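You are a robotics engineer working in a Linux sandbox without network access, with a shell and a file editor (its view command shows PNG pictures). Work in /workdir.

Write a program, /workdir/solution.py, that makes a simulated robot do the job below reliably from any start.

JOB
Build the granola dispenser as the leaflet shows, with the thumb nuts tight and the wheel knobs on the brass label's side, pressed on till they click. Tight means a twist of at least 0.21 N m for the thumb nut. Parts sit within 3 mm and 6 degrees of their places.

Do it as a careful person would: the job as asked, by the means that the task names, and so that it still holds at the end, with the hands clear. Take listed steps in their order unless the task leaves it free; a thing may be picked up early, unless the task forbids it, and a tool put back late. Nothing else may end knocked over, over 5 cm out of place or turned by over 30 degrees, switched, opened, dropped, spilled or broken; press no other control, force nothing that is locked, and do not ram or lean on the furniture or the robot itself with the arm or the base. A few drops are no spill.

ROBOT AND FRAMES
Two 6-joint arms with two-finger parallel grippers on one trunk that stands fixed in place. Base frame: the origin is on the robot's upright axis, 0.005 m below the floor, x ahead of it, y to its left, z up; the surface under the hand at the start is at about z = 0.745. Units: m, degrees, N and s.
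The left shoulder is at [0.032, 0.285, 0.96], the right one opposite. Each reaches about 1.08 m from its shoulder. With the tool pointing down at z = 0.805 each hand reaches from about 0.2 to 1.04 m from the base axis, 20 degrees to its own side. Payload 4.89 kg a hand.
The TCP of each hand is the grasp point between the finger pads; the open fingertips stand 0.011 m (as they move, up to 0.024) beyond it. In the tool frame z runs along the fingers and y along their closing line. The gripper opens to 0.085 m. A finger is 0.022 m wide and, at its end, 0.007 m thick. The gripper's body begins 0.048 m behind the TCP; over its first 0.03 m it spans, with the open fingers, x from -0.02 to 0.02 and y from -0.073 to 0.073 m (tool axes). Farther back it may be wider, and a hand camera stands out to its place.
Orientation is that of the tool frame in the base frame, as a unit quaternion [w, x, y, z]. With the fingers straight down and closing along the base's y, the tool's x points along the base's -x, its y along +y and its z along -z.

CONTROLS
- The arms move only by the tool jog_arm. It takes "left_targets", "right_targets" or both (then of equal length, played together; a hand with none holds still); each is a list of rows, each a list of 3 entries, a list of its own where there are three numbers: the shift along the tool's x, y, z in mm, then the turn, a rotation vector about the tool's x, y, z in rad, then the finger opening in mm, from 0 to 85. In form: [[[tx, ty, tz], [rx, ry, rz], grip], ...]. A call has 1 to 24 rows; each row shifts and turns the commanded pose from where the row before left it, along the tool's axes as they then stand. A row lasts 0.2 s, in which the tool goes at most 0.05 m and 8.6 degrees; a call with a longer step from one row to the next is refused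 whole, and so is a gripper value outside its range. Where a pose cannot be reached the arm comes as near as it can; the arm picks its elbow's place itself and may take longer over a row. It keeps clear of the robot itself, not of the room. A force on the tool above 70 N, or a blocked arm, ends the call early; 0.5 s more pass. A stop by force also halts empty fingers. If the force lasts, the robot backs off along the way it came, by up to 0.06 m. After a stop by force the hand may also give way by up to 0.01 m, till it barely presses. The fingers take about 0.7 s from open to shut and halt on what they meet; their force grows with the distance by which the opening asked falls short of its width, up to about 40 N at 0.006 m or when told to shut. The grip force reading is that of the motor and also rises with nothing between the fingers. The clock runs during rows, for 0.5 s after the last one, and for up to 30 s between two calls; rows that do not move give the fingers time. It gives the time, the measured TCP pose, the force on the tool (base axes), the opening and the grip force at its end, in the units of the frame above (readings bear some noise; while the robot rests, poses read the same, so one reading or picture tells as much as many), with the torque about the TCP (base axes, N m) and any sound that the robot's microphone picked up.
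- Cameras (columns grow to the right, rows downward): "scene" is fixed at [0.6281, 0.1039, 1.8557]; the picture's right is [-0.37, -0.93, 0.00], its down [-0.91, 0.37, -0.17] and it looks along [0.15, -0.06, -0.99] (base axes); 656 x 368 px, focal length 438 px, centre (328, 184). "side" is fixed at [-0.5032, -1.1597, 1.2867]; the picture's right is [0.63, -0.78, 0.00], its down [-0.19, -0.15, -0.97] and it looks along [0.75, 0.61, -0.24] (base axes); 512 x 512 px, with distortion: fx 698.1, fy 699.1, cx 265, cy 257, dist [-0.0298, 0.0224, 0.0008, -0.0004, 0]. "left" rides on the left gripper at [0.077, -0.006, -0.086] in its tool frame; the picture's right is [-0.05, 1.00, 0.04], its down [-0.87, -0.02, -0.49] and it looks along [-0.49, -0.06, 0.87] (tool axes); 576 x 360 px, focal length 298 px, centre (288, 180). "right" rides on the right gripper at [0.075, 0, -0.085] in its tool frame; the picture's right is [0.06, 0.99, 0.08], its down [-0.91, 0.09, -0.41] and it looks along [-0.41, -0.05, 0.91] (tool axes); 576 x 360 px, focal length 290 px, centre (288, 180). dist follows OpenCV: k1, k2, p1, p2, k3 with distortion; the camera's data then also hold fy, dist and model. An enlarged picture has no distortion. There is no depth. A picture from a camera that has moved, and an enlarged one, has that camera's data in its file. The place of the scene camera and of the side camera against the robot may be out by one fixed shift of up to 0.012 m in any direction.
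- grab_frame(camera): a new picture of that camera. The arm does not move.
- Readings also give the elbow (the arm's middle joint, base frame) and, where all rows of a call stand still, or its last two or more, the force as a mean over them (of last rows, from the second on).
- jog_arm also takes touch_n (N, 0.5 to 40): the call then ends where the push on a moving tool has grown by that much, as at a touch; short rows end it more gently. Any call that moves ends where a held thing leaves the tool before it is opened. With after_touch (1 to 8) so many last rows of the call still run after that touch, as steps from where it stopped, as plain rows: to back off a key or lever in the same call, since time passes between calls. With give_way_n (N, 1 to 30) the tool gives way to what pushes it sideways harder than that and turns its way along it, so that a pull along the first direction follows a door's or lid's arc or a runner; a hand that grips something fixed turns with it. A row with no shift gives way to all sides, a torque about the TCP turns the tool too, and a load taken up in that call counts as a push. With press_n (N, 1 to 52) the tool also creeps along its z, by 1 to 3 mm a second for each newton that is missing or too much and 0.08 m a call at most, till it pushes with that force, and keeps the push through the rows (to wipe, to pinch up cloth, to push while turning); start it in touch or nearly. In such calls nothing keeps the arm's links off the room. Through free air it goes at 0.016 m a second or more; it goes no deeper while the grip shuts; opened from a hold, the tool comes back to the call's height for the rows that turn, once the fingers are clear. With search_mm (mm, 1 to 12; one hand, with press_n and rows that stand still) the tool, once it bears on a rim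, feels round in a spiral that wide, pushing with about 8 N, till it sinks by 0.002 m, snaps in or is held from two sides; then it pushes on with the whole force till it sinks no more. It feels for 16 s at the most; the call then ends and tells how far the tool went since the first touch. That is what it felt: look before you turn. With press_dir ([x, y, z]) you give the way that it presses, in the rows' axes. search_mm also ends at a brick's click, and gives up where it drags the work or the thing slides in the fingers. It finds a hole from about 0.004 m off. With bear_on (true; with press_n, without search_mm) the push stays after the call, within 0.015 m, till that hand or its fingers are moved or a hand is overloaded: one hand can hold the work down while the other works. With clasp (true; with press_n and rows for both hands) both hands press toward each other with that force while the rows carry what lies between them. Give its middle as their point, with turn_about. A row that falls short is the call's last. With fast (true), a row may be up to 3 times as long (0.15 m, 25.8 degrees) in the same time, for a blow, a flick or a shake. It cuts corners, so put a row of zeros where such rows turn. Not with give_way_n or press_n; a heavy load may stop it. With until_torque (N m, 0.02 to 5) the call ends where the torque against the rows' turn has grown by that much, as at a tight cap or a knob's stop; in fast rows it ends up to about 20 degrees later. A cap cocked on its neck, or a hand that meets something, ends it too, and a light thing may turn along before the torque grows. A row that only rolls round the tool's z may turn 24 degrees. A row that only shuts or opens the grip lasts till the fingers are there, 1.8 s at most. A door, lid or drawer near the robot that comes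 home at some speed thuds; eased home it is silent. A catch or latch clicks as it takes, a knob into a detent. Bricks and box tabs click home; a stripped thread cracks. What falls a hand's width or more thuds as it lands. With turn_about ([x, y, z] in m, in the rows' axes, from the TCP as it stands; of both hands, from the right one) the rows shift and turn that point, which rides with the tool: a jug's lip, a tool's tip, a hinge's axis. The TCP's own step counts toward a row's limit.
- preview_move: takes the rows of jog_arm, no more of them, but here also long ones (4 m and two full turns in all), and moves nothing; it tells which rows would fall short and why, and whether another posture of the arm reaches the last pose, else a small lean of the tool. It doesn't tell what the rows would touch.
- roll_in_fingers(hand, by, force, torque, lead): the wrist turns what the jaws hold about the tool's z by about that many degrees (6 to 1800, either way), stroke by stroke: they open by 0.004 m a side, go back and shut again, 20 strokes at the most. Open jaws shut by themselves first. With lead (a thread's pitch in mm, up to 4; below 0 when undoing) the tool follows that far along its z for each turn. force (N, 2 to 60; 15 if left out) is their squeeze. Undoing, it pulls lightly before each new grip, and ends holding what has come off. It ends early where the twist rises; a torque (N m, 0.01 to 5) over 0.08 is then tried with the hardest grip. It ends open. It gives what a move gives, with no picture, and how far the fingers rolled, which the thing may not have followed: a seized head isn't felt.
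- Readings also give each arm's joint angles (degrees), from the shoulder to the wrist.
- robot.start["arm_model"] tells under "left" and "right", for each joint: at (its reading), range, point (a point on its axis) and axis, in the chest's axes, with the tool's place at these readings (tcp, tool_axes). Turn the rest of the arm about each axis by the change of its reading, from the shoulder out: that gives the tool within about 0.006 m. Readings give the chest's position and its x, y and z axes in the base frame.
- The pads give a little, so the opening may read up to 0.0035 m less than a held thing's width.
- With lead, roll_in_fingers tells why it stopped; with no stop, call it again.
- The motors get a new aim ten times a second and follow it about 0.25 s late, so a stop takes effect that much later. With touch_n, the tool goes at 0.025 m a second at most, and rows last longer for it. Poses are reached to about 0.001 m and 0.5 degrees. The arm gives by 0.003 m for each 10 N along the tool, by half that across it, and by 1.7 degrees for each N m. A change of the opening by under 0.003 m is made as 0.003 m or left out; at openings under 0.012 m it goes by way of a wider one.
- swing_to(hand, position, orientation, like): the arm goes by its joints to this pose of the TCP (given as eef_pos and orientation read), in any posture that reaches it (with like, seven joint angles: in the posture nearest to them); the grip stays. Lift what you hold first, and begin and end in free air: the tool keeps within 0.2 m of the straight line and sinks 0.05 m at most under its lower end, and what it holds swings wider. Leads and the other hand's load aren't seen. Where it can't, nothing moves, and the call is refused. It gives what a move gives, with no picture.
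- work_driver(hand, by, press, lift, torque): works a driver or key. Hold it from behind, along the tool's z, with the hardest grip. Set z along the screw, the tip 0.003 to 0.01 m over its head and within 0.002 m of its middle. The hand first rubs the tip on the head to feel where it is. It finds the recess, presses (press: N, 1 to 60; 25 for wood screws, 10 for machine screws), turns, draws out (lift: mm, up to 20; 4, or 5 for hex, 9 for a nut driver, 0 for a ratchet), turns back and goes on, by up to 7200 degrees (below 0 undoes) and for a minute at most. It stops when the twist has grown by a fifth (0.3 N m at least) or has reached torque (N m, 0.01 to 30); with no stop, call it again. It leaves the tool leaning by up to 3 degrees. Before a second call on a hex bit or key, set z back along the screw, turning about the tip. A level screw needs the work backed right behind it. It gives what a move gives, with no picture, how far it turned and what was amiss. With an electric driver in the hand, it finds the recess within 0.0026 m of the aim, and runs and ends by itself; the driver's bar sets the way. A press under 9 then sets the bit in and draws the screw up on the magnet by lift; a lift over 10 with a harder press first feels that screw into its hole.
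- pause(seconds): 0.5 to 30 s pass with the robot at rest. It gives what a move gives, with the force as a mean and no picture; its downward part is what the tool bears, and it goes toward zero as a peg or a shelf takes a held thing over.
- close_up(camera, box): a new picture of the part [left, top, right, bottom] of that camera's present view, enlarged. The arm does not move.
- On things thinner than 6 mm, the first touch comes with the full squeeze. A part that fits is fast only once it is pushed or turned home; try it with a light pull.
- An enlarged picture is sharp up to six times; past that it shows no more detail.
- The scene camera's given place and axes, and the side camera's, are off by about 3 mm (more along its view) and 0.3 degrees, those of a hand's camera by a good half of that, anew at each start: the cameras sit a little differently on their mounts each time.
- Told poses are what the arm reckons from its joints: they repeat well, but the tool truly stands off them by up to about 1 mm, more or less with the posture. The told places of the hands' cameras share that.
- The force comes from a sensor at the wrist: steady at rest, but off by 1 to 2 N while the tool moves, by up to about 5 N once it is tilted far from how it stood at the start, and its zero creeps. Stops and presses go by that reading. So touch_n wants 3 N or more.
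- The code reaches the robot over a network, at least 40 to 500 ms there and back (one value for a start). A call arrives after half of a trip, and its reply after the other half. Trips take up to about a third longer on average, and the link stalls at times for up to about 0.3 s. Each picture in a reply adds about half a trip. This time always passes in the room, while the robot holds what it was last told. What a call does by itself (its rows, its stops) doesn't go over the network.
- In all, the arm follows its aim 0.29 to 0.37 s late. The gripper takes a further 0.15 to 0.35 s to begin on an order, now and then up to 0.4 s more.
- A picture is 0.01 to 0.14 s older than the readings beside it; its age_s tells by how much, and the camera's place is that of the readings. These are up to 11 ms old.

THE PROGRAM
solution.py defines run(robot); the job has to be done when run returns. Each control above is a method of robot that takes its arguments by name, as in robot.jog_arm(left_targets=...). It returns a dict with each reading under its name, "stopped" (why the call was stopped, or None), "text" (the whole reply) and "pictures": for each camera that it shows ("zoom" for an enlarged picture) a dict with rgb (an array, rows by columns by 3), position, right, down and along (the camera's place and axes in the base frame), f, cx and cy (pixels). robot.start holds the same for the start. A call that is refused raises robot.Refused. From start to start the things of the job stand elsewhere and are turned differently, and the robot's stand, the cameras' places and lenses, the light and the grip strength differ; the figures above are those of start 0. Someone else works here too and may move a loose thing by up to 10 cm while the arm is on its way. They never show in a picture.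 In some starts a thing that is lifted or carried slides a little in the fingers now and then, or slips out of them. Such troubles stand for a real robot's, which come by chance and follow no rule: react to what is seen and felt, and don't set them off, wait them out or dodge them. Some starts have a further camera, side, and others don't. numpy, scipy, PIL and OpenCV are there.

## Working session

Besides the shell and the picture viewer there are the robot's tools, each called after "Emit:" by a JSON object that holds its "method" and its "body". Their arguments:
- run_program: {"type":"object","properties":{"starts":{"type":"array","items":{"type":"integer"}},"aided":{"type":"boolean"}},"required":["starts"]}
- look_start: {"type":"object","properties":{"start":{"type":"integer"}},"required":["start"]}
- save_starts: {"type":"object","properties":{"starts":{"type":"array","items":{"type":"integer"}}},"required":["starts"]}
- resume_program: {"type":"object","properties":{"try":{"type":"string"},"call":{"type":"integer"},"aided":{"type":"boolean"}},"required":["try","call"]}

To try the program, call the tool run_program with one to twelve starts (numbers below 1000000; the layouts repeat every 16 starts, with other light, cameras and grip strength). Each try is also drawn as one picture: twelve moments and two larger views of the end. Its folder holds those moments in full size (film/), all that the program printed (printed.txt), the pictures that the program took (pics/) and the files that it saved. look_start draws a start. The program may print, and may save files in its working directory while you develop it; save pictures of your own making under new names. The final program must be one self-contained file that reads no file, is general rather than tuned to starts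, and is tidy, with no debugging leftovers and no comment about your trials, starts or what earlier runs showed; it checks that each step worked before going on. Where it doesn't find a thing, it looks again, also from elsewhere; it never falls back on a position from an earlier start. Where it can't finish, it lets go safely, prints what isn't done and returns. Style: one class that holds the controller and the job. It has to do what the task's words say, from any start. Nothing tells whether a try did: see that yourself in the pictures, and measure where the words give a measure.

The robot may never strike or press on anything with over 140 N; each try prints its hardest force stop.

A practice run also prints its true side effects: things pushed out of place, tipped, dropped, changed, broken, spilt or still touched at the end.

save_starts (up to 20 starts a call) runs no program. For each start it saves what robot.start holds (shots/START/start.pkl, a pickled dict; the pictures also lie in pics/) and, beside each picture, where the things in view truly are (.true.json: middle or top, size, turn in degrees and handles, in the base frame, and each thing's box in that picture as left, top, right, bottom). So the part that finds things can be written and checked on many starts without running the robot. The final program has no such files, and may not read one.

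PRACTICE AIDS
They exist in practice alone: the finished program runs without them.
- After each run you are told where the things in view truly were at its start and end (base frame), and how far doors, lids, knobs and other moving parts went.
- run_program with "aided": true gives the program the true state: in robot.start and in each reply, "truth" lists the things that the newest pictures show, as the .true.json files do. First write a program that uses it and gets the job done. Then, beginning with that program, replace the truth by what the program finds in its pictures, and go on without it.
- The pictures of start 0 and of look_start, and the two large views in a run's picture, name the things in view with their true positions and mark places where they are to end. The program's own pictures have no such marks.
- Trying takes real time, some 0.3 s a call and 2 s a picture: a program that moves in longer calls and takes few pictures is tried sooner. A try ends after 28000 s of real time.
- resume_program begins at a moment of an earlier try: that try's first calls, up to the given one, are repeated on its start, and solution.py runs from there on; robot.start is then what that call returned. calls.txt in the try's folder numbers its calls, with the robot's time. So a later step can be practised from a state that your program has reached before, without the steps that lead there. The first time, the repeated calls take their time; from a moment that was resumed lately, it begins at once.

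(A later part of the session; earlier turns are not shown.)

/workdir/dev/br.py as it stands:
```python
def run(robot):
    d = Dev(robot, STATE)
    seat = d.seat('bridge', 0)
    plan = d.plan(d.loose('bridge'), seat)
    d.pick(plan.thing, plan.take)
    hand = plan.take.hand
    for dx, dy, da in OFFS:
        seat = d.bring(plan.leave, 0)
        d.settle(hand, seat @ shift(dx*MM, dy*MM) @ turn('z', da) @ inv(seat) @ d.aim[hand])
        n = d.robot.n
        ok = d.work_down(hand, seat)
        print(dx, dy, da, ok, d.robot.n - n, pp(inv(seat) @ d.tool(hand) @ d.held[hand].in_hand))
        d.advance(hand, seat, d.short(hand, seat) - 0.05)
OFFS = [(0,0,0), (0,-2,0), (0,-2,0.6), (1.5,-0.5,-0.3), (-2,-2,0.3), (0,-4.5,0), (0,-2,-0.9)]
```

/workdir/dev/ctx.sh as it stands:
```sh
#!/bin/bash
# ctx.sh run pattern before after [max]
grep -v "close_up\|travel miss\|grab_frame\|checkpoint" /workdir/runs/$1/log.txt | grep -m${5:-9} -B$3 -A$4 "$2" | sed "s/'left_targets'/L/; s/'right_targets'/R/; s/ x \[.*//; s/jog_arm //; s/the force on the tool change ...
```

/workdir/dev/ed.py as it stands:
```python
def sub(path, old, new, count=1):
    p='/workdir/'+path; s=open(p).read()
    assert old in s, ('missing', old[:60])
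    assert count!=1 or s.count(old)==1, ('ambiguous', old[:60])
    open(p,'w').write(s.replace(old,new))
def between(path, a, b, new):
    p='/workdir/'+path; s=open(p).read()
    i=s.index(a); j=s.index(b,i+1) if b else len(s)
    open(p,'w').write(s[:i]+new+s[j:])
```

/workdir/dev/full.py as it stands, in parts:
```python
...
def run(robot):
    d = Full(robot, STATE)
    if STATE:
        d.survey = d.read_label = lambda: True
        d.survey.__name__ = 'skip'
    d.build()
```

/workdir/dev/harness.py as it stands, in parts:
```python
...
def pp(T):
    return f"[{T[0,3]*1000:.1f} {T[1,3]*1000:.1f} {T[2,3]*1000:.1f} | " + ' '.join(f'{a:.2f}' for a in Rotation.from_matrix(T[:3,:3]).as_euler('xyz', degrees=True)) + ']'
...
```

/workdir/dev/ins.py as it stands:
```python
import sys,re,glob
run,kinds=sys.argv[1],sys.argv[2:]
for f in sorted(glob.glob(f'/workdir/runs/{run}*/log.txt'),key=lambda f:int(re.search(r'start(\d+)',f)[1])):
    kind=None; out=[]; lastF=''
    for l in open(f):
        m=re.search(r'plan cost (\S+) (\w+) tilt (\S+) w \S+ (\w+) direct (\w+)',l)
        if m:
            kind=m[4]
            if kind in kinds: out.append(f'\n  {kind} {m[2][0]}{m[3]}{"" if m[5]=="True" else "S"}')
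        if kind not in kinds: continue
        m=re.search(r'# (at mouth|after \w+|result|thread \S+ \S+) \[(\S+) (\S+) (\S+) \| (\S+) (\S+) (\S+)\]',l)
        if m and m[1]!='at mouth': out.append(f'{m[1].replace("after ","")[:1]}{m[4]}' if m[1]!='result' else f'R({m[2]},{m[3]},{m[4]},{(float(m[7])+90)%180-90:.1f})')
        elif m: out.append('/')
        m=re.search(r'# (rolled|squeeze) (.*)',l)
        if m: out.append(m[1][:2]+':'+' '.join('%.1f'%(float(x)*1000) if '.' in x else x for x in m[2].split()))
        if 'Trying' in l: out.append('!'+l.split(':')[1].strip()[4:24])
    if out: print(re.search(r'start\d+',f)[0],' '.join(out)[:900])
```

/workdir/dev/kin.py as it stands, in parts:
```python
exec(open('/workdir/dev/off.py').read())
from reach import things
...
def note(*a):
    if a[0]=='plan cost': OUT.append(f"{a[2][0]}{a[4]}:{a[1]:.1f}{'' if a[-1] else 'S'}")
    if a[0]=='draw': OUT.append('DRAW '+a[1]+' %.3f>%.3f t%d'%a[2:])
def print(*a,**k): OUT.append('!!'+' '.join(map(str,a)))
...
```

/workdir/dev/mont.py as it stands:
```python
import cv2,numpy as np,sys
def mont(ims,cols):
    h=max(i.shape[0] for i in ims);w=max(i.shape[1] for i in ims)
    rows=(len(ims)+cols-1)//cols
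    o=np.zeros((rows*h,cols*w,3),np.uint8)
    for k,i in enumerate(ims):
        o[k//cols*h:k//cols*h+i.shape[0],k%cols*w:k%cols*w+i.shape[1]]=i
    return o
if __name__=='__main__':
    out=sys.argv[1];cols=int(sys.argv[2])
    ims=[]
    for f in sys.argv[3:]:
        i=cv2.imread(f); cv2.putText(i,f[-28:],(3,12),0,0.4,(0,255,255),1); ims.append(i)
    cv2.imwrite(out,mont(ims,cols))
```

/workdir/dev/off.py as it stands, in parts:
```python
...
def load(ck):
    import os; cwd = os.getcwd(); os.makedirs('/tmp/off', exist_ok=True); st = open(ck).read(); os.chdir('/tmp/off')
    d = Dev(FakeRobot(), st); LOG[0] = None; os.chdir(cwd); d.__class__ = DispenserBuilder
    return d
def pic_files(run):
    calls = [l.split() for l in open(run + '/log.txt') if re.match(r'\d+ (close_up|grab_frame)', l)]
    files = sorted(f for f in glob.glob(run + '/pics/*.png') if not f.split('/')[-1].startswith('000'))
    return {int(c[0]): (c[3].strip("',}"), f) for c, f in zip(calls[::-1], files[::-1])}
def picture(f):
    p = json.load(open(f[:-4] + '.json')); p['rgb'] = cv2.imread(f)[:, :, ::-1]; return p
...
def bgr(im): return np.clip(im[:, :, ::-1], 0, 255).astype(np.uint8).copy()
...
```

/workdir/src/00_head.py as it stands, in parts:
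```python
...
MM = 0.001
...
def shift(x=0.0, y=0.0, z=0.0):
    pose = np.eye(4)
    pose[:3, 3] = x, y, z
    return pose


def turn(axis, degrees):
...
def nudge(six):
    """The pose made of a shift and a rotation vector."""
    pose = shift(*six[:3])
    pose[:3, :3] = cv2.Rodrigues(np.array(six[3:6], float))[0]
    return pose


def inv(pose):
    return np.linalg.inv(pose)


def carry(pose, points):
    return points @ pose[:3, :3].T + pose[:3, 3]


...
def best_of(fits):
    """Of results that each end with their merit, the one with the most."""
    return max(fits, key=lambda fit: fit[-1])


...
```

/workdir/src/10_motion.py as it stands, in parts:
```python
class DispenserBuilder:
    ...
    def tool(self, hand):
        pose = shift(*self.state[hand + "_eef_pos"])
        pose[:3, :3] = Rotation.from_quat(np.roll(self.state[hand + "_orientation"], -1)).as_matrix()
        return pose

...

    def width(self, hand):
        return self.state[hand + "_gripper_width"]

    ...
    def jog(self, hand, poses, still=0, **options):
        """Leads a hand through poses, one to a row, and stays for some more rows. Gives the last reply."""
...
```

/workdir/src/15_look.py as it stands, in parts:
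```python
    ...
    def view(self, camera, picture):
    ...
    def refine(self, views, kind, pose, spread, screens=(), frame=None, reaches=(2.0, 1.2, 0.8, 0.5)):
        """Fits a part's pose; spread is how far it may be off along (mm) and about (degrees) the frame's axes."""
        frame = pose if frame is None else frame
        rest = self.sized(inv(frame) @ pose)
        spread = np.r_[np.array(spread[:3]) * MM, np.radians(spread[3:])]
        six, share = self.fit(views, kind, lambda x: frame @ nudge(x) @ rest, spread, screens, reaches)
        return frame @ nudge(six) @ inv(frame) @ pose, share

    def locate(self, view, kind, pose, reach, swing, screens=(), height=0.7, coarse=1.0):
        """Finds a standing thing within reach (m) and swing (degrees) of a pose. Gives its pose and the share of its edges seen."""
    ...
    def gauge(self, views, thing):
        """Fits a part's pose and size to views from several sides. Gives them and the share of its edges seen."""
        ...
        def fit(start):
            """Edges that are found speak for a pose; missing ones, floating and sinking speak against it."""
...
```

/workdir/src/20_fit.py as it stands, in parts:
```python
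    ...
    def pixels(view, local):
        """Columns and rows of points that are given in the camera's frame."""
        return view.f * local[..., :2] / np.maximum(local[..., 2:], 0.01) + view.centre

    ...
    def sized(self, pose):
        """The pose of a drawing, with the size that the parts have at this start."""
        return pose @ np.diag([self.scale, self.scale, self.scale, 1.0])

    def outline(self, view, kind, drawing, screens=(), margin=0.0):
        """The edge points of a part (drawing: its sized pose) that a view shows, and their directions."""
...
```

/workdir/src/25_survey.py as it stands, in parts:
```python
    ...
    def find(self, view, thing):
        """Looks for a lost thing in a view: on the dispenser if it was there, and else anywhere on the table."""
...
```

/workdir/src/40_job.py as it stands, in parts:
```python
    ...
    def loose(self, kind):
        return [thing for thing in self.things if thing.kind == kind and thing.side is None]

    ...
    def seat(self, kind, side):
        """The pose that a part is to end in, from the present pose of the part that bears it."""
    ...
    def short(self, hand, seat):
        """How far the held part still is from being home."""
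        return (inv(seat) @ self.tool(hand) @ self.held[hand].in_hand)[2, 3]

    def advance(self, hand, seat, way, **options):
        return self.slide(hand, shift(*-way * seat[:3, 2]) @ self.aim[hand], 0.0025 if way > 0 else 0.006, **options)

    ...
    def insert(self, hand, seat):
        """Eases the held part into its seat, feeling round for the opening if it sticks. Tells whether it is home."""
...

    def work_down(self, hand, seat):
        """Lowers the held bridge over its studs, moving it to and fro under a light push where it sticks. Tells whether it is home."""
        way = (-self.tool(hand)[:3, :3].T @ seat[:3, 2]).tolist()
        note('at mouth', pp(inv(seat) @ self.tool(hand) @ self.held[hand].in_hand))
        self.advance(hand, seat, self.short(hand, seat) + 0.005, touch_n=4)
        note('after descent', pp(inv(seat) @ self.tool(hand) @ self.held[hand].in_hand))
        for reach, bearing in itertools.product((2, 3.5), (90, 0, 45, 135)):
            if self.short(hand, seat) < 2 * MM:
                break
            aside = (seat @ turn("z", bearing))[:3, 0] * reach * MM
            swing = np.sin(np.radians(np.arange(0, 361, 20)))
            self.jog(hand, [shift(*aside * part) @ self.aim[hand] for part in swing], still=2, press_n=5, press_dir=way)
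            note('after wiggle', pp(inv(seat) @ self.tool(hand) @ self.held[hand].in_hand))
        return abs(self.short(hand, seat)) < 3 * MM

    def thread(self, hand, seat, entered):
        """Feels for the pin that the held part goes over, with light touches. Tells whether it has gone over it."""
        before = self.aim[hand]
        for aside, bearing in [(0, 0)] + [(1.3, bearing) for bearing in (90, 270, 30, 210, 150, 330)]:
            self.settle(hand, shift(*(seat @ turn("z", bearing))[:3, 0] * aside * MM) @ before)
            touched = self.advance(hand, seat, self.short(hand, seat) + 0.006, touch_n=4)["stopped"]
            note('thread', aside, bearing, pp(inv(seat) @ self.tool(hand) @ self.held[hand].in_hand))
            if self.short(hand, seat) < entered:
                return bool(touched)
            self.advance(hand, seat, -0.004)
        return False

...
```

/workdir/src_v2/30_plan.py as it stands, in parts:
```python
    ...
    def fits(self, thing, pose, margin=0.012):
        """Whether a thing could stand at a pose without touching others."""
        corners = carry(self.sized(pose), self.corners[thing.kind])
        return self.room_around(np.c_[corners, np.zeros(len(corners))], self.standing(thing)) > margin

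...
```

```bash
cd /workdir && grep -v "close_up\|grab_frame\|miss\|fit bridge" runs/031_start83/log.txt | grep "press_n\|after\|mouth\|in hand\|fit base" | sed "s/'right_targets'/R/; s/'press_dir[^]]*\]//; s/jog_arm//" | cut -c1-150
```

```text
   # fit base [102] share 0.69 [942.3 -333.8 732.7 | 0.01 -0.01 -0.02]
   # in hand change [0.8 0.0 -0.2 | 0.07 -0.00 -0.04]
   # at mouth [-0.2 -0.1 28.4 | -0.29 0.14 -0.20]
   # after descent [0.0 0.2 24.0 | -0.29 0.14 -0.20]
111  {R: 21, 'press_n': 5, } 221.9 r [0.9406, -0.3361, 0.856] F[-0.3, -4.2, -1.2] M[-0.12, 0.21, 0.0] w0.0577 g51.0 
   # after wiggle [0.0 -2.3 17.0 | -0.07 0.14 -0.07]
112  {R: 21, 'press_n': 5, } 227.0 r [0.9401, -0.3362, 0.8498] F[-1.1, -4.9, 0.9] M[-0.08, -0.11, 0.03] w0.0577 g50.1 
   # after wiggle [-0.4 -2.4 10.8 | -0.07 0.03 -0.07]
113  {R: 21, 'press_n': 5, } 232.0 r [0.9395, -0.3359, 0.8496] F[-1.3, -5.9, 1.5] M[0.01, -0.24, 0.06] w0.0577 g50.7 
   # after wiggle [-1.0 -2.1 10.6 | -0.07 0.03 -0.07]
114  {R: 21, 'press_n': 5, } 237.1 r [0.9403, -0.3359, 0.8496] F[1.0, -5.0, 0.9] M[-0.09, 0.48, 0.07] w0.0577 g50.5 
   # after wiggle [-0.3 -2.1 10.6 | -0.07 0.14 -0.07]
115  {R: 21, 'press_n': 5, } 242.2 r [0.9401, -0.3362, 0.8422] F[1.1, -5.7, -0.2] M[-0.03, 0.24, 0.08] w0.0577 g50.0 
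   # after wiggle [-0.4 -2.4 3.2 | -0.07 0.03 -0.07]
116  {R: 21, 'press_n': 5, } 247.2 r [0.9406, -0.3355, 0.8397] F[-2.1, -4.4, 1.5] M[-0.05, -0.32, 0.02] w0.0577 g49.4 
   # after wiggle [0.1 -1.6 0.7 | 0.05 -0.09 -0.17]
   # fit base [119] share 0.67 [943.2 -333.4 732.8 | 0.01 -0.01 -0.08]
   # in hand change [0.0 0.0 -0.3 | 0.07 0.25 0.02]
   # at mouth [0.5 -1.8 28.7 | -0.07 0.05 0.54]
   # after descent [1.0 -1.9 23.6 | -0.06 -0.07 0.43]
131  {R: 21, 'press_n': 5, } 282.2 r [0.9417, -0.3358, 0.8546] F[-0.1, 0.5, -2.2] M[-0.15, 0.25, -0.05] w0.0577 g50.1 
   # after wiggle [0.0 -2.3 15.7 | -0.04 0.39 0.20]
132  {R: 21, 'press_n': 5, } 287.3 r [0.9411, -0.3356, 0.8464] F[-3.3, 0.0, 2.3] M[-0.06, 0.05, -0.07] w0.0577 g50.2 
   # after wiggle [-0.3 -2.1 7.6 | -0.03 -0.18 0.08]
133  {R: 21, 'press_n': 5, } 292.4 r [0.9417, -0.3355, 0.8402] F[-2.0, -1.7, 0.5] M[-0.04, 0.6, -0.02] w0.0577 g50.5 
   # after wiggle [-0.1 -2.0 1.3 | -0.03 0.86 0.08]
   # fit base [136] share 0.72 [943.3 -333.2 732.8 | 0.01 -0.01 -0.06]
   # in hand change [0.1 -0.0 -0.1 | 0.00 -0.75 0.07]
   # at mouth [0.1 -1.6 29.2 | -0.31 0.45 0.77]
   # after descent [1.1 -1.7 23.7 | -0.31 0.22 0.77]
148  {R: 21, 'press_n': 5, } 326.7 r [0.9417, -0.3356, 0.8605] F[-1.9, -0.7, 1.0] M[-0.16, -0.17, 0.0] w0.0577 g50.2 
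   # after wiggle [-0.0 -2.4 21.7 | -0.29 -0.36 0.43]
149  {R: 21, 'press_n': 5, } 331.8 r [0.9417, -0.3351, 0.8577] F[-1.5, 1.1, -0.3] M[-0.11, -0.17, -0.01] w0.0577 g50.2 
   # after wiggle [-0.1 -1.9 18.9 | -0.17 -0.25 0.44]
150  {R: 21, 'press_n': 5, } 336.9 r [0.9417, -0.336, 0.8526] F[1.8, -3.0, 2.3] M[-0.02, 0.68, -0.1] w0.0577 g50.6 
   # after wiggle [-0.5 -2.8 13.8 | -0.28 0.91 0.31]
151  {R: 21, 'press_n': 5, } 341.9 r [0.9413, -0.3352, 0.8449] F[-1.8, -2.5, 1.1] M[-0.09, -0.17, -0.33] w0.0577 g50.6 
   # after wiggle [-0.6 -2.0 6.1 | -0.25 0.11 -0.03]
152  {R: 21, 'press_n': 5, } 347.0 r [0.9417, -0.3359, 0.842] F[0.8, -2.5, 1.1] M[-0.07, 0.48, -0.1] w0.0577 g50.1 
   # after wiggle [-0.5 -2.8 3.2 | -0.38 0.79 0.19]
153  {R: 21, 'press_n': 5, } 352.1 r [0.9418, -0.3352, 0.8396] F[-1.1, -2.3, 1.4] M[-0.04, 0.6, -0.17] w0.0577 g50.3 
   # after wiggle [-0.2 -2.0 0.8 | -0.14 0.33 0.09]
   # fit base [156] share 0.71 [943.2 -333.3 732.6 | 0.01 -0.01 -0.08]
   # in hand change [0.1 0.0 -0.2 | 0.11 0.12 0.09]
   # at mouth [1.5 -0.2 29.0 | 0.12 -0.13 -0.08]
   # after descent [1.5 -0.3 23.9 | 0.12 -0.13 -0.08]
163  {R: 21, 'press_n': 5, } 380.6 r [0.9433, -0.3342, 0.8622] F[0.8, -0.1, 0.1] M[-0.08, -0.17, -0.05] w0.0577 g50.3 
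   # after wiggle [1.6 -0.7 23.8 | 0.12 -0.24 -0.08]
164  {R: 21, 'press_n': 5, } 385.7 r [0.9432, -0.3339, 0.862] F[1.2, 0.1, 1.3] M[-0.08, -0.3, -0.02] w0.0577 g50.2 
   # after wiggle [1.5 -0.4 23.6 | 0.12 -0.24 -0.08]
165  {R: 21, 'press_n': 5, } 390.8 r [0.9417, -0.3354, 0.8581] F[-6.7, -2.2, 0.6] M[-0.02, 0.17, -0.06] w0.0577 g50.4 
   # after wiggle [0.0 -1.9 19.7 | 0.01 -0.35 -0.21]
166  {R: 21, 'press_n': 5, } 395.9 r [0.9421, -0.3353, 0.8523] F[-5.7, -2.9, -0.7] M[0.02, -0.1, 0.09] w0.0577 g50.2 
   # after wiggle [0.3 -1.8 13.9 | 0.01 -0.13 -0.21]
167  {R: 21, 'press_n': 5, } 401.0 r [0.9422, -0.3353, 0.8487] F[-6.7, -1.4, 3.0] M[-0.1, 0.67, -0.08] w0.0577 g50.6 
   # after wiggle [0.5 -1.8 10.3 | 0.02 -0.24 -0.32]
168  {R: 21, 'press_n': 5, } 406.0 r [0.9433, -0.3346, 0.8486] F[-0.4, -2.7, 0.2] M[-0.03, -0.28, 0.0] w0.0577 g50.3 
   # after wiggle [1.6 -1.1 10.2 | 0.02 -0.24 -0.32]
169  {R: 21, 'press_n': 5, } 411.1 r [0.9432, -0.3348, 0.8424] F[0.8, -3.0, -1.2] M[-0.04, 0.17, -0.08] w0.0577 g50.7 
   # after wiggle [1.5 -1.4 4.0 | -0.09 -0.24 -0.33]
170  {R: 21, 'press_n': 5, } 416.2 r [0.9435, -0.3349, 0.8387] F[0.6, -3.5, 3.2] M[0.0, 0.51, 0.0] w0.0577 g49.9 
   # after wiggle [1.8 -1.4 0.3 | 0.02 -0.24 -0.32]
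   # fit base [173] share 0.70 [945.0 -333.0 733.1 | 0.01 -0.02 -0.17]
   # in hand change [0.2 -0.0 -0.7 | 0.04 0.33 -0.13]
   # at mouth [-2.1 -2.3 28.7 | -0.05 -0.14 0.01]
   # after descent [-1.1 -2.1 7.6 | -0.05 -0.14 0.01]
185  {R: 21, 'press_n': 5, } 452.1 r [0.9425, -0.3354, 0.8386] F[2.7, -0.6, 3.3] M[0.01, 0.6, -0.09] w0.0577 g50.8 
   # after wiggle [-1.3 -2.3 0.4 | -0.08 -0.14 0.35]
   # fit base [188] share 0.70 [945.1 -332.7 733.0 | 0.01 -0.02 -0.10]
   # in hand change [-0.0 0.0 -0.1 | 0.04 0.28 0.01]
   # at mouth [-0.1 -4.2 28.9 | 0.15 0.03 -0.18]
   # after descent [-0.6 -3.5 12.8 | 0.26 0.03 -0.05]
199  {R: 21, 'press_n': 5, } 485.8 r [0.9433, -0.3362, 0.8387] F[1.0, 2.9, 2.5] M[-0.02, 0.38, 0.07] w0.0577 g50.5 
   # after wiggle [-0.6 -3.3 0.7 | 0.14 -0.08 -0.06]
   # fit base [202] share 0.67 [945.2 -332.5 732.7 | 0.02 -0.01 -0.08]
   # in hand change [0.0 0.0 -0.1 | 0.01 0.30 -0.02]
   # at mouth [0.4 -1.7 28.6 | 0.12 -0.01 -1.22]
   # after descent [0.0 -1.8 23.5 | 0.12 0.10 -1.22]
214  {R: 21, 'press_n': 5, } 520.5 r [0.9439, -0.3356, 0.8515] F[-1.9, -3.0, -1.0] M[-0.07, 0.17, 0.45] w0.0577 g50.2 
   # after wiggle [-0.1 -3.0 13.8 | 0.07 0.10 -0.65]
215  {R: 21, 'press_n': 5, } 525.6 r [0.9439, -0.3355, 0.8464] F[0.8, -2.5, -3.0] M[-0.11, 0.29, 0.32] w0.0577 g50.0 
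   # after wiggle [-0.1 -2.9 8.7 | 0.07 0.10 -0.65]
216  {R: 21, 'press_n': 5, } 530.6 r [0.9437, -0.3354, 0.8435] F[0.0, -2.1, 2.1] M[-0.11, 0.72, 0.19] w0.0577 g49.3 
   # after wiggle [-0.3 -2.8 5.8 | 0.08 0.10 -0.76]
217  {R: 21, 'press_n': 5, } 535.7 r [0.9437, -0.3353, 0.8435] F[-0.1, -3.4, -0.1] M[0.02, -0.13, 0.29] w0.0577 g50.0 
   # after wiggle [-0.3 -2.7 5.8 | 0.09 0.10 -0.88]
218  {R: 21, 'press_n': 5, } 540.8 r [0.9436, -0.3355, 0.8408] F[-1.8, -1.2, 1.1] M[-0.12, -0.04, 0.26] w0.0577 g50.6 
   # after wiggle [-0.2 -2.9 3.2 | 0.08 -0.48 -0.76]
219  {R: 21, 'press_n': 5, } 545.8 r [0.9438, -0.3355, 0.8383] F[-0.2, -2.8, 2.6] M[-0.06, 0.25, 0.29] w0.0577 g50.3 
   # after wiggle [-0.1 -2.8 0.6 | 0.18 -0.24 -0.64]
```

```bash
cd /workdir && python3 - <<'E'
import sys; sys.path.insert(0,'dev')
from ed import sub, between
between('src/40_job.py','    def work_down(','    def thread(','''    def work_down(self, hand, seat):
        """Lowers the held bridge over its studs. Tells whether it is home.

        Where it sticks, the hand yields to what pushes it sideways and moves it to and fro under a light push.
        """
        way, unloaded = -self.tool(hand)[:3, :3].T @ seat[:3, 2], self.wrench(hand)
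        note('at mouth', pp(inv(seat) @ self.tool(hand) @ self.held[hand].in_hand))
        self.advance(hand, seat, self.short(hand, seat) + 0.005, touch_n=4)
        note('after descent', pp(inv(seat) @ self.tool(hand) @ self.held[hand].in_hand))
        for reach, bearing in itertools.product((2, 3, 4), (90, 0, 45, 135)):
            if self.short(hand, seat) < 2 * MM:
                break
            push = self.wrench(hand) - unloaded
            eased = shift(*0.3 * MM * push[:2]) @ self.aim[hand] @ nudge([0, 0, 0, *-0.03 * push[5] * way])
            swing = np.outer(np.sin(np.linspace(0, 2 * np.pi, 21)), (seat @ turn("z", bearing))[:3, 0] * reach * MM)
            self.jog(hand, [shift(*aside) @ eased for aside in swing], still=2, press_n=5, press_dir=way.tolist())
            note('after wiggle', pp(inv(seat) @ self.tool(hand) @ self.held[hand].in_hand))
        return abs(self.short(hand, seat)) < 3 * MM

''')
sub('src/10_motion.py','''    def width(self, hand):''','''    def wrench(self, hand):
        return np.r_[self.state[hand + "_ft_force"], self.state[hand + "_moment"]]

    def width(self, hand):''')
E
sed -i 's/^OFFS.*/OFFS = [(0,0,0), (0,-2,0.6), (1.5,-0.5,-0.3), (-2.5,-1,0.3), (0,-5.5,0), (0,-2,-0.9), (0,1,0.5)]/' dev/br.py
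bash dev/mk.sh dev/br.py runs/029_start83/ck_0092.txt
```

```text
(no output)
```

Emit:
{"method": "resume_program", "body": {"try": "029_start83", "call": 92}}

```text
start 83: the program ran to its end; ended at 541 s after 127 calls; force stops 0; side effects: gd bridge is still touched; picture: runs/032_start83/film.png
truly, at the start (base frame, m): granola dispenser base middle [0.941, -0.336, 0.786], turned 0.0 degrees; bridge plate middle [0.721, -0.189, 0.738], turned -100.0 degrees; crumb dish middle [0.742, 0.03, 0.741], turned -24.0 degrees; granola chute middle [0.964, -0.19, 0.771], turned -5.0 degrees; portion wheel middle [0.917, 0.089, 0.752], turned -128.0 degrees; granola hopper middle [0.919, -0.087, 0.792], turned -159.0 degrees; hopper lid middle [0.907, 0.225, 0.747], turned -25.0 degrees; crumb dish middle [0.635, -0.518, 0.741], turned -147.0 degrees; granola chute middle [0.586, -0.637, 0.771], turned 87.0 degrees; portion wheel middle [0.72, -0.617, 0.752], turned -72.0 degrees; granola hopper middle [0.935, -0.629, 0.792], turned -68.0 degrees; hopper lid middle [0.785, -0.508, 0.747], turned 18.0 degrees; thumb nut middle [0.818, 0.024, 0.741], turned -55.0 degrees; wheel knob middle [0.727, -0.675, 0.745], turned -124.0 degrees; thumb nut middle [0.934, -0.762, 0.741], turned 49.0 degrees; wheel knob middle [0.825, -0.058, 0.745], turned -71.0 degrees
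truly, at the end (base frame, m): granola dispenser base middle [0.941, -0.336, 0.786], turned 0.0 degrees; bridge plate middle [0.942, -0.335, 0.871], turned -180.0 degrees; crumb dish middle [0.991, -0.335, 0.757], turned 0.0 degrees; granola chute middle [0.964, -0.19, 0.771], turned -5.0 degrees; portion wheel middle [0.917, 0.089, 0.752], turned -128.0 degrees; granola hopper middle [0.919, -0.087, 0.792], turned -159.0 degrees; hopper lid middle [0.907, 0.225, 0.747], turned -25.0 degrees; crumb dish middle [0.89, -0.335, 0.757], turned 180.0 degrees; granola chute middle [0.586, -0.637, 0.771], turned 87.0 degrees; portion wheel middle [0.72, -0.617, 0.752], turned -72.0 degrees; granola hopper middle [0.935, -0.629, 0.792], turned -68.0 degrees; hopper lid middle [0.785, -0.508, 0.747], turned 18.0 degrees; thumb nut middle [0.818, 0.024, 0.741], turned -55.0 degrees; wheel knob middle [0.727, -0.675, 0.745], turned -124.0 degrees; thumb nut middle [0.934, -0.762, 0.741], turned 49.0 degrees; wheel knob middle [0.825, -0.058, 0.745], turned -71.0 degrees
0 0 0 True 4 [-0.4 -1.4 0.4 | 0.21 -0.19 -0.08]
0 -2 0.6 True 4 [-1.2 -2.3 1.3 | -0.10 0.71 0.37]
1.5 -0.5 -0.3 True 4 [-1.5 -2.2 0.6 | 0.28 -0.01 0.03]
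-2.5 -1 0.3 True 5 [-1.5 -2.0 1.6 | 0.13 0.48 0.13]
0 -5.5 0 True 4 [-0.2 -3.2 0.2 | 0.26 -0.10 -0.16]
0 -2 -0.9 True 4 [-0.1 -2.4 0.2 | 0.04 -0.40 -0.42]
0 1 0.5 True 9 [0.0 -2.3 -0.2 | 0.30 -0.28 0.38]
```

```bash
cd /workdir && python3 dev/ins.py 032 bridge; bash dev/ctx.sh 029_start82 "couldn't be measured" 22 2 1
```

```text
start83 
  bridge r-10 / d23.0 w17.3 w10.2 w0.4 / d22.2 w13.8 w5.7 w1.3 / d23.8 w16.5 w10.8 w0.6 / d21.4 w13.9 w5.8 w5.7 w1.6 / d23.3 w13.9 w10.4 w0.2 / d23.7 w13.2 w6.0 w0.2 / d22.2 w17.7 w15.0 w12.3 w12.2 w10.1 w5.3 w2.0 w-0.2
   # spot base 0.47
   # spot lid 0.65
   # spot lid 0.63
   # spot knob 0.73
   # spot knob 0.72
   # spot wheel 0.5
   # spot wheel 0.5
   # spot nut 0.71
   # spot nut 0.66
   # spot hopper 0.44
   # spot hopper 0.37
   # spot chute 0.53
   # spot chute 0.5
   # spot dish 0.6
   # spot dish 0.59
24 {L: 24} 45.1 l [0.7293, 0.2917, 1.0708] F[0.1, -0.3, 0.4] w0.0851 g0.1 
25 {L: 6} 47.3 l [0.7061, 0.0479, 1.024] F[0.5, -0.3, 0.2] w0.0851 g0.1 
26 {L: 3, touch_n: 12} 49.7 l [0.7046, 0.0449, 1.0242] F[0.2, -0.3, 0.5] w0.0851 g0.0 
28 {L: 5} 52.1 l [0.7318, 0.0226, 0.8998] F[0.7, -0.3, 0.8] w0.0851 g0.1 
29 {L: 4, touch_n: 12} 54.5 l [0.7322, 0.0228, 0.8748] F[0.6, -1.0, 1.0] w0.0851 g0.0 
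31 {L: 10, touch_n: 12} 61.4 l [0.6262, 0.0878, 0.8993] F[-1.1, -0.8, -0.5] w0.0851 g0.1 
   # fit bridge [27] share 0.86 [667.1 39.7 747.3 | -0.00 0.01 117.54]
   # Trying again: the bridge couldnt be measured.
   # fit pads [33] share 0.84 [626.0 88.9 899.9 | -179.95 24.91 149.10]
   # lens [-0.9 0.1 1.3 | -0.00 -0.00 0.00]
```

```bash
cd /workdir && cat > dev/me.py <<'E'
exec(open('/workdir/dev/off.py').read())
def one(run, show=False):
    L=open(run+'/log.txt').read()
    d=load(sorted(glob.glob(run+'/ck*'))[0]); P=pic_files(run)
    true_scale,true_table=d.scale,d.table
    for m in re.finditer(r'fit bridge \[(\d+)\]',L[:L.find('STEP survey')]):
        ns=[n for n in sorted(P) if n>=int(m[1])][:3]
        cam=P[ns[0]][0]
        views=[d.view(cam,picture(P[n][1])) for n in ns if P[n][0]==cam]
        b=d.loose('bridge')[0]
        out=[]
        for sc in (0.935,0.957,0.98,1.0) if show else (true_scale,):
            d.scale=sc
            pose,scale,share=d.gauge(views,b)
            out.append('%.3f: %.4f %.1f sh %.2f'%(sc,scale,1000*(pose[2,3]-true_table),share))
        print(run[-7:],ns,'%.4f'%true_scale,*out,sep=' | ')
        if show:
            d.scale=scale; fs=[]
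            for i,v in enumerate(views):
                im=bgr(v.image); T=inv(v.pose)@d.sized(pose)
                for u in d.pixels(v,carry(T,d.outline(v,'bridge',d.sized(pose))[0]))[::2]: cv2.circle(im, tuple((u * 16).astype(int).tolist()), 10, (255, 0, 255), -1, cv2.LINE_AA, 4)
                cv2.imwrite(f'/tmp/v{i}.png',im)
            return
if len(sys.argv)>1: one(sys.argv[1],True)
else:
    for r in sorted(glob.glob('runs/02[89]*')):
        try: one(r)
        except Exception as e: print(r,e)
E
python3 dev/me.py runs/029_start82; python3 dev/mont.py /tmp/m.jpg 2 /tmp/v0.png /tmp/v1.png /tmp/v2.png; python3 dev/me.py
```

```text
start82 | [27, 30, 32] | 0.9644 | 0.935: 0.9866 -7.6 sh 0.54 | 0.957: 1.0062 -16.6 sh 0.51 | 0.980: 0.9870 -6.3 sh 0.57 | 1.000: 0.9870 -6.3 sh 0.57
start70 | [22, 24, 26] | 0.9600 | 0.960: 0.9601 -0.0 sh 0.87
start71 | [98, 100, 102] | 0.9575 | 0.958: 0.9576 -0.0 sh 0.86
runs/028_start72 list index out of range
start73 | [19, 21, 23] | 0.9842 | 0.984: 0.9824 0.1 sh 0.77
start74 | [20, 22, 24] | 0.9458 | 0.946: 0.9461 -0.0 sh 0.89
start75 | [25, 27, 29] | 0.9868 | 0.987: 0.9867 0.0 sh 0.81
start76 | [22, 24, 26] | 0.9372 | 0.937: 0.9373 -0.0 sh 0.81
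start77 | [19, 21, 23] | 0.9556 | 0.956: 0.9556 0.0 sh 0.70
start78 | [25, 27, 29] | 0.9827 | 0.983: 0.9828 -0.0 sh 0.86
start79 | [25, 27, 29] | 0.9993 | 0.999: 0.9993 0.0 sh 0.89
start80 | [22, 24, 26] | 0.9390 | 0.939: 0.9390 0.0 sh 0.86
start81 | [18, 20, 22] | 0.9775 | 0.977: 0.9782 -0.1 sh 0.93
start71 | [28, 31, 34] | 0.9567 | 0.957: 0.9560 0.1 sh 0.85
start72 | [26, 29, 32] | 0.9363 | 0.936: 0.9365 -0.0 sh 0.93
start73 | [22, 24, 27] | 0.9826 | 0.983: 0.9827 -0.0 sh 0.70
start82 | [27, 30, 32] | 0.9644 | 0.964: 0.9659 0.3 sh 0.77
start82 | [58, 61, 63] | 0.9644 | 0.964: 0.9978 -13.3 sh 0.51
start82 | [89, 92, 94] | 0.9644 | 0.964: 0.9642 0.0 sh 0.82
start83 | [27, 30, 32] | 0.9938 | 0.994: 0.9942 -0.0 sh 0.77
start84 | [21, 24, 26] | 0.9627 | 0.963: 0.9628 -0.0 sh 0.94
start85 | [26, 29, 31] | 0.9836 | 0.984: 0.9837 -0.0 sh 0.91
start86 | [23, 26, 28] | 0.9604 | 0.960: 0.9607 -0.1 sh 0.76
start87 | [28, 31, 34] | 0.9568 | 0.957: 0.9568 0.0 sh 0.88
start88 | [26, 29, 32] | 0.9358 | 0.936: 0.9359 -0.0 sh 0.89
start89 | [28, 31, 33] | 0.9836 | 0.984: 0.9841 -0.1 sh 0.88
start90 | [25, 27, 29] | 0.9453 | 0.945: 0.9451 0.0 sh 0.93
```

View /tmp/m.jpg

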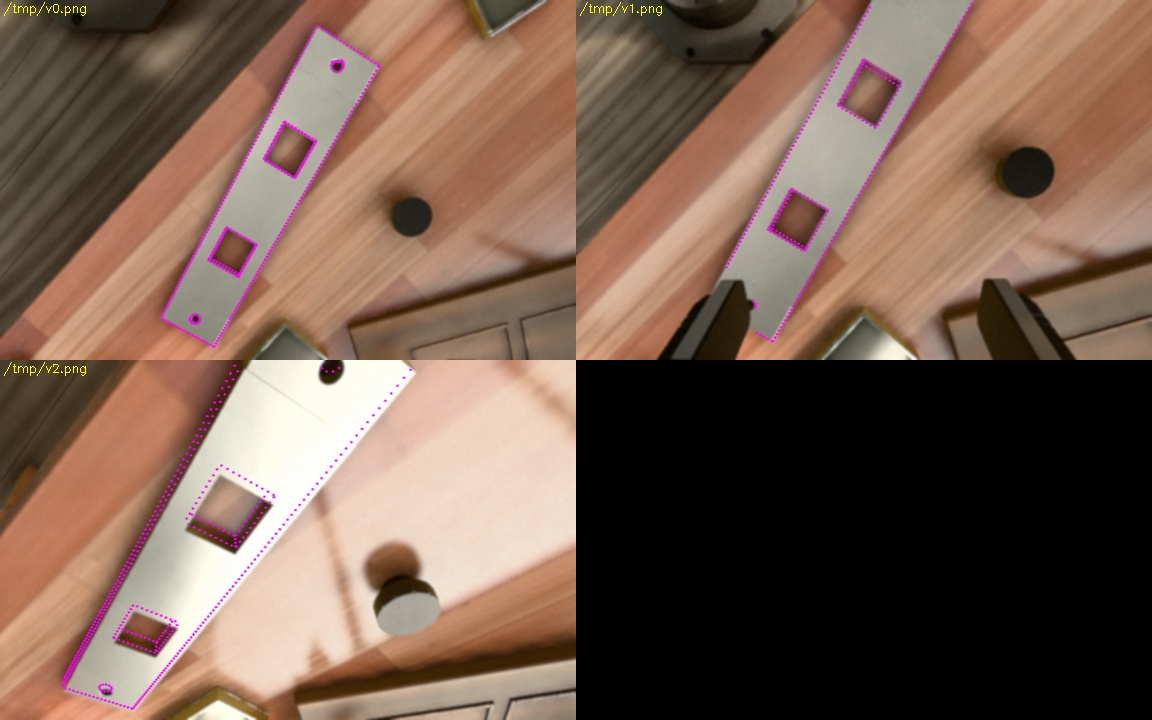

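```bash
cd /workdir && cat > /tmp/t.py <<'E'
exec(open('/workdir/dev/off.py').read())
run='runs/029_start82'
d=load(sorted(glob.glob(run+'/ck*'))[0]); P=pic_files(run)
b=d.loose('bridge')[0]; print(pp(b.pose), d.scale)
for ns in ([27,30,32],[58,61,63]):
  views=[d.view('left',picture(P[n][1])) for n in ns]
  for sc in (0.957,0.98):
    d.scale=sc
    first,s=d.locate(views[0],'bridge',b.pose,0.025,4,height=10); print('first',pp(first),s)
    first,s=d.refine(views[:1],'bridge',first,(3,3,10,.05,.05,1),reaches=(5,3,2,1)); print('first',pp(first),s)
    eye=views[0].pose[:3,3]
    for grown in np.arange(-0.03,0.031,0.01):
        pose=shift(*grown*(first[:3,3]-eye))@first
        x,share=d.fit(views,'bridge',lambda x:d.sized(pose@nudge(x))@np.diag([1+grown+x[6]]*3+[1]),(0.005,0.005,0.005,0.001,0.001,0.02,0.01),reaches=(3,2,1.2,0.8,0.6))
        print('  %.3f -> %.4f'%(sc*(1+grown),sc*(1+grown+x[6])),pp(pose@nudge(x)),round(share,2))
E
python3 /tmp/t.py
```

```text
[667.2 39.2 743.5 | -0.00 0.01 117.59] 0.964428555971617
first [666.9 39.7 747.0 | -0.00 0.01 117.64] 0.8559466197255899
first [667.0 39.8 747.1 | -0.00 0.01 117.56] 0.8542577705812715
  0.928 -> 0.9419 [666.8 40.2 753.3 | -0.00 0.01 117.53] 0.44
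  0.938 -> 0.9553 [667.0 40.1 750.1 | -0.00 0.01 117.56] 0.42
  0.947 -> 0.9540 [667.4 40.1 747.8 | -0.00 0.01 117.53] 0.5
  0.957 -> 0.9739 [667.4 39.1 743.3 | -0.01 0.01 117.56] 0.47
  0.967 -> 0.9746 [667.4 39.0 743.3 | -0.01 0.01 117.55] 0.44
  0.976 -> 0.9752 [667.4 39.0 743.2 | -0.01 0.01 117.55] 0.44
  0.986 -> 0.9837 [667.4 38.8 739.1 | -0.00 0.01 117.58] 0.42
first [667.5 38.9 738.1 | -0.00 0.01 117.50] 0.8533544608607309
first [667.4 38.9 738.0 | -0.00 0.01 117.55] 0.850163482746765
  0.951 -> 0.9541 [667.4 40.1 747.8 | -0.00 0.01 117.53] 0.5
  0.960 -> 0.9742 [667.4 39.0 743.3 | -0.01 0.01 117.56] 0.46
  0.970 -> 0.9748 [667.4 39.0 743.3 | -0.00 0.01 117.55] 0.44
  0.980 -> 0.9754 [667.4 39.0 743.2 | -0.00 0.00 117.55] 0.44
  0.990 -> 0.9870 [667.3 38.7 737.3 | -0.00 0.01 117.57] 0.57
  1.000 -> 0.9973 [667.4 38.1 730.5 | -0.00 0.01 117.58] 0.48
  1.009 -> 1.0047 [667.5 37.8 727.4 | -0.00 0.01 117.64] 0.5
first [666.8 39.5 746.8 | -0.00 0.01 117.61] 0.8532751332044606
first [666.8 39.5 746.8 | -0.00 0.01 117.57] 0.8633394356209183
  0.928 -> 0.9400 [666.6 40.1 753.5 | -0.00 0.01 117.53] 0.43
  0.938 -> 0.9553 [666.9 39.8 750.6 | -0.00 0.01 117.54] 0.31
  0.947 -> 0.9533 [667.3 39.9 747.9 | -0.00 0.01 117.53] 0.49
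  0.957 -> 0.9730 [667.3 39.0 743.4 | -0.01 0.01 117.55] 0.46
  0.967 -> 0.9736 [667.3 38.9 743.4 | -0.00 0.01 117.55] 0.43
  0.976 -> 0.9742 [667.3 38.9 743.3 | -0.00 0.01 117.55] 0.43
  0.986 -> 0.9858 [667.0 39.0 737.6 | -0.00 0.01 117.57] 0.58
first [667.4 38.7 737.8 | -0.00 0.01 117.38] 0.8534180748700135
first [667.2 38.6 737.8 | -0.00 0.01 117.56] 0.8634068683364856
  0.951 -> 0.9535 [667.3 39.9 747.9 | -0.00 0.01 117.53] 0.49
  0.960 -> 0.9733 [667.3 39.0 743.4 | -0.00 0.01 117.55] 0.44
  0.970 -> 0.9739 [667.3 38.9 743.4 | -0.00 0.01 117.55] 0.43
  0.980 -> 0.9744 [667.3 38.9 743.3 | -0.00 0.01 117.55] 0.42
  0.990 -> 0.9867 [667.3 38.5 737.4 | -0.00 0.01 117.57] 0.53
  1.000 -> 0.9973 [667.3 37.8 730.4 | -0.00 0.01 117.58] 0.51
  1.009 -> 1.0025 [667.4 37.6 728.4 | -0.00 0.01 117.62] 0.51
```

```bash
cd /workdir && python3 - <<'E'
import sys; sys.path.insert(0,'dev')
from ed import sub, between
between('src/15_look.py','        for grown in np.arange(-0.06','        return best_of(fits)','''        for farther, larger in itertools.product(np.arange(-0.06, 0.061, 0.01), (-0.01, 0, 0.01)):
            pose, size = shift(*farther * (first[:3, 3] - eye)) @ first, 1 + farther + larger
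            x, share = self.fit(
                views, thing.kind, lambda x: self.sized(pose @ nudge(x)) @ np.diag([size + x[6]] * 3 + [1]),
                (0.005, 0.005, 0.005, 0.001, 0.001, 0.02, 0.01), reaches=(2, 1.5, 1.2, 0.8, 0.6))
            fits.append((pose @ nudge(x), self.scale * (size + x[6]), share))
''')
E
time python3 dev/me.py runs/029_start82; for s in 029_start73 028_start77 029_start86 029_start83; do python3 dev/me.py runs/$s; done
```

```text
start82 | [27, 30, 32] | 0.9644 | 0.935: 0.9764 -3.4 sh 0.57 | 0.957: 0.9635 0.7 sh 0.78 | 0.980: 0.9745 -0.6 sh 0.56 | 1.000: 0.9737 -0.7 sh 0.58
start73 | [22, 24, 27] | 0.9826 | 0.935: 0.9823 0.0 sh 0.71 | 0.957: 0.9824 0.0 sh 0.71 | 0.980: 0.9845 -0.3 sh 0.75 | 1.000: 0.9857 -0.6 sh 0.80
start77 | [19, 21, 23] | 0.9556 | 0.935: 0.9493 0.5 sh 0.73 | 0.957: 0.9487 0.5 sh 0.71 | 0.980: 0.9557 0.0 sh 0.70 | 1.000: 0.9488 0.5 sh 0.71
start86 | [23, 26, 28] | 0.9604 | 0.935: 0.9601 -0.0 sh 0.77 | 0.957: 0.9604 -0.1 sh 0.76 | 0.980: 0.9597 0.1 sh 0.77 | 1.000: 0.9589 0.3 sh 0.76
start83 | [27, 30, 32] | 0.9938 | 0.935: 0.9936 -0.0 sh 0.77 | 0.957: 0.9935 0.0 sh 0.77 | 0.980: 0.9938 -0.0 sh 0.77 | 1.000: 0.9939 -0.0 sh 0.77
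real	0m16.243s
user	0m16.307s
sys	0m0.096s
```

```bash
cd /workdir && cat > /tmp/t.py <<'E'
exec(open('/workdir/dev/off.py').read())
run='runs/029_start82'
d=load(sorted(glob.glob(run+'/ck*'))[0]); P=pic_files(run)
b=d.loose('bridge')[0]
views=[d.view('left',picture(P[n][1])) for n in [27,30,32]]
tiles=[]
for v in views:
    T=inv(v.pose)@d.sized(b.pose); row=[]
    for x in (-130,-51,51,130):
        c=d.pixels(v,carry(T,np.array([x,0,10])*MM)); k=4
        M=np.array([[k,0,160-k*c[0]],[0,k,160-k*c[1]]])
        im=cv2.warpAffine(bgr(v.image),M,(320,320),flags=cv2.INTER_CUBIC)
        for u in d.pixels(v,carry(T,d.outline(v,'bridge',d.sized(b.pose))[0]))[::2]: cv2.circle(im, tuple(((M@[*u,1]) * 16).astype(int).tolist()), 14, (255, 0, 255), -1, cv2.LINE_AA, 4)
        row.append(im)
    tiles.append(np.hstack(row))
cv2.imwrite('/tmp/m.jpg',np.vstack(tiles))
E
python3 /tmp/t.py
```

```text
(no output)
```

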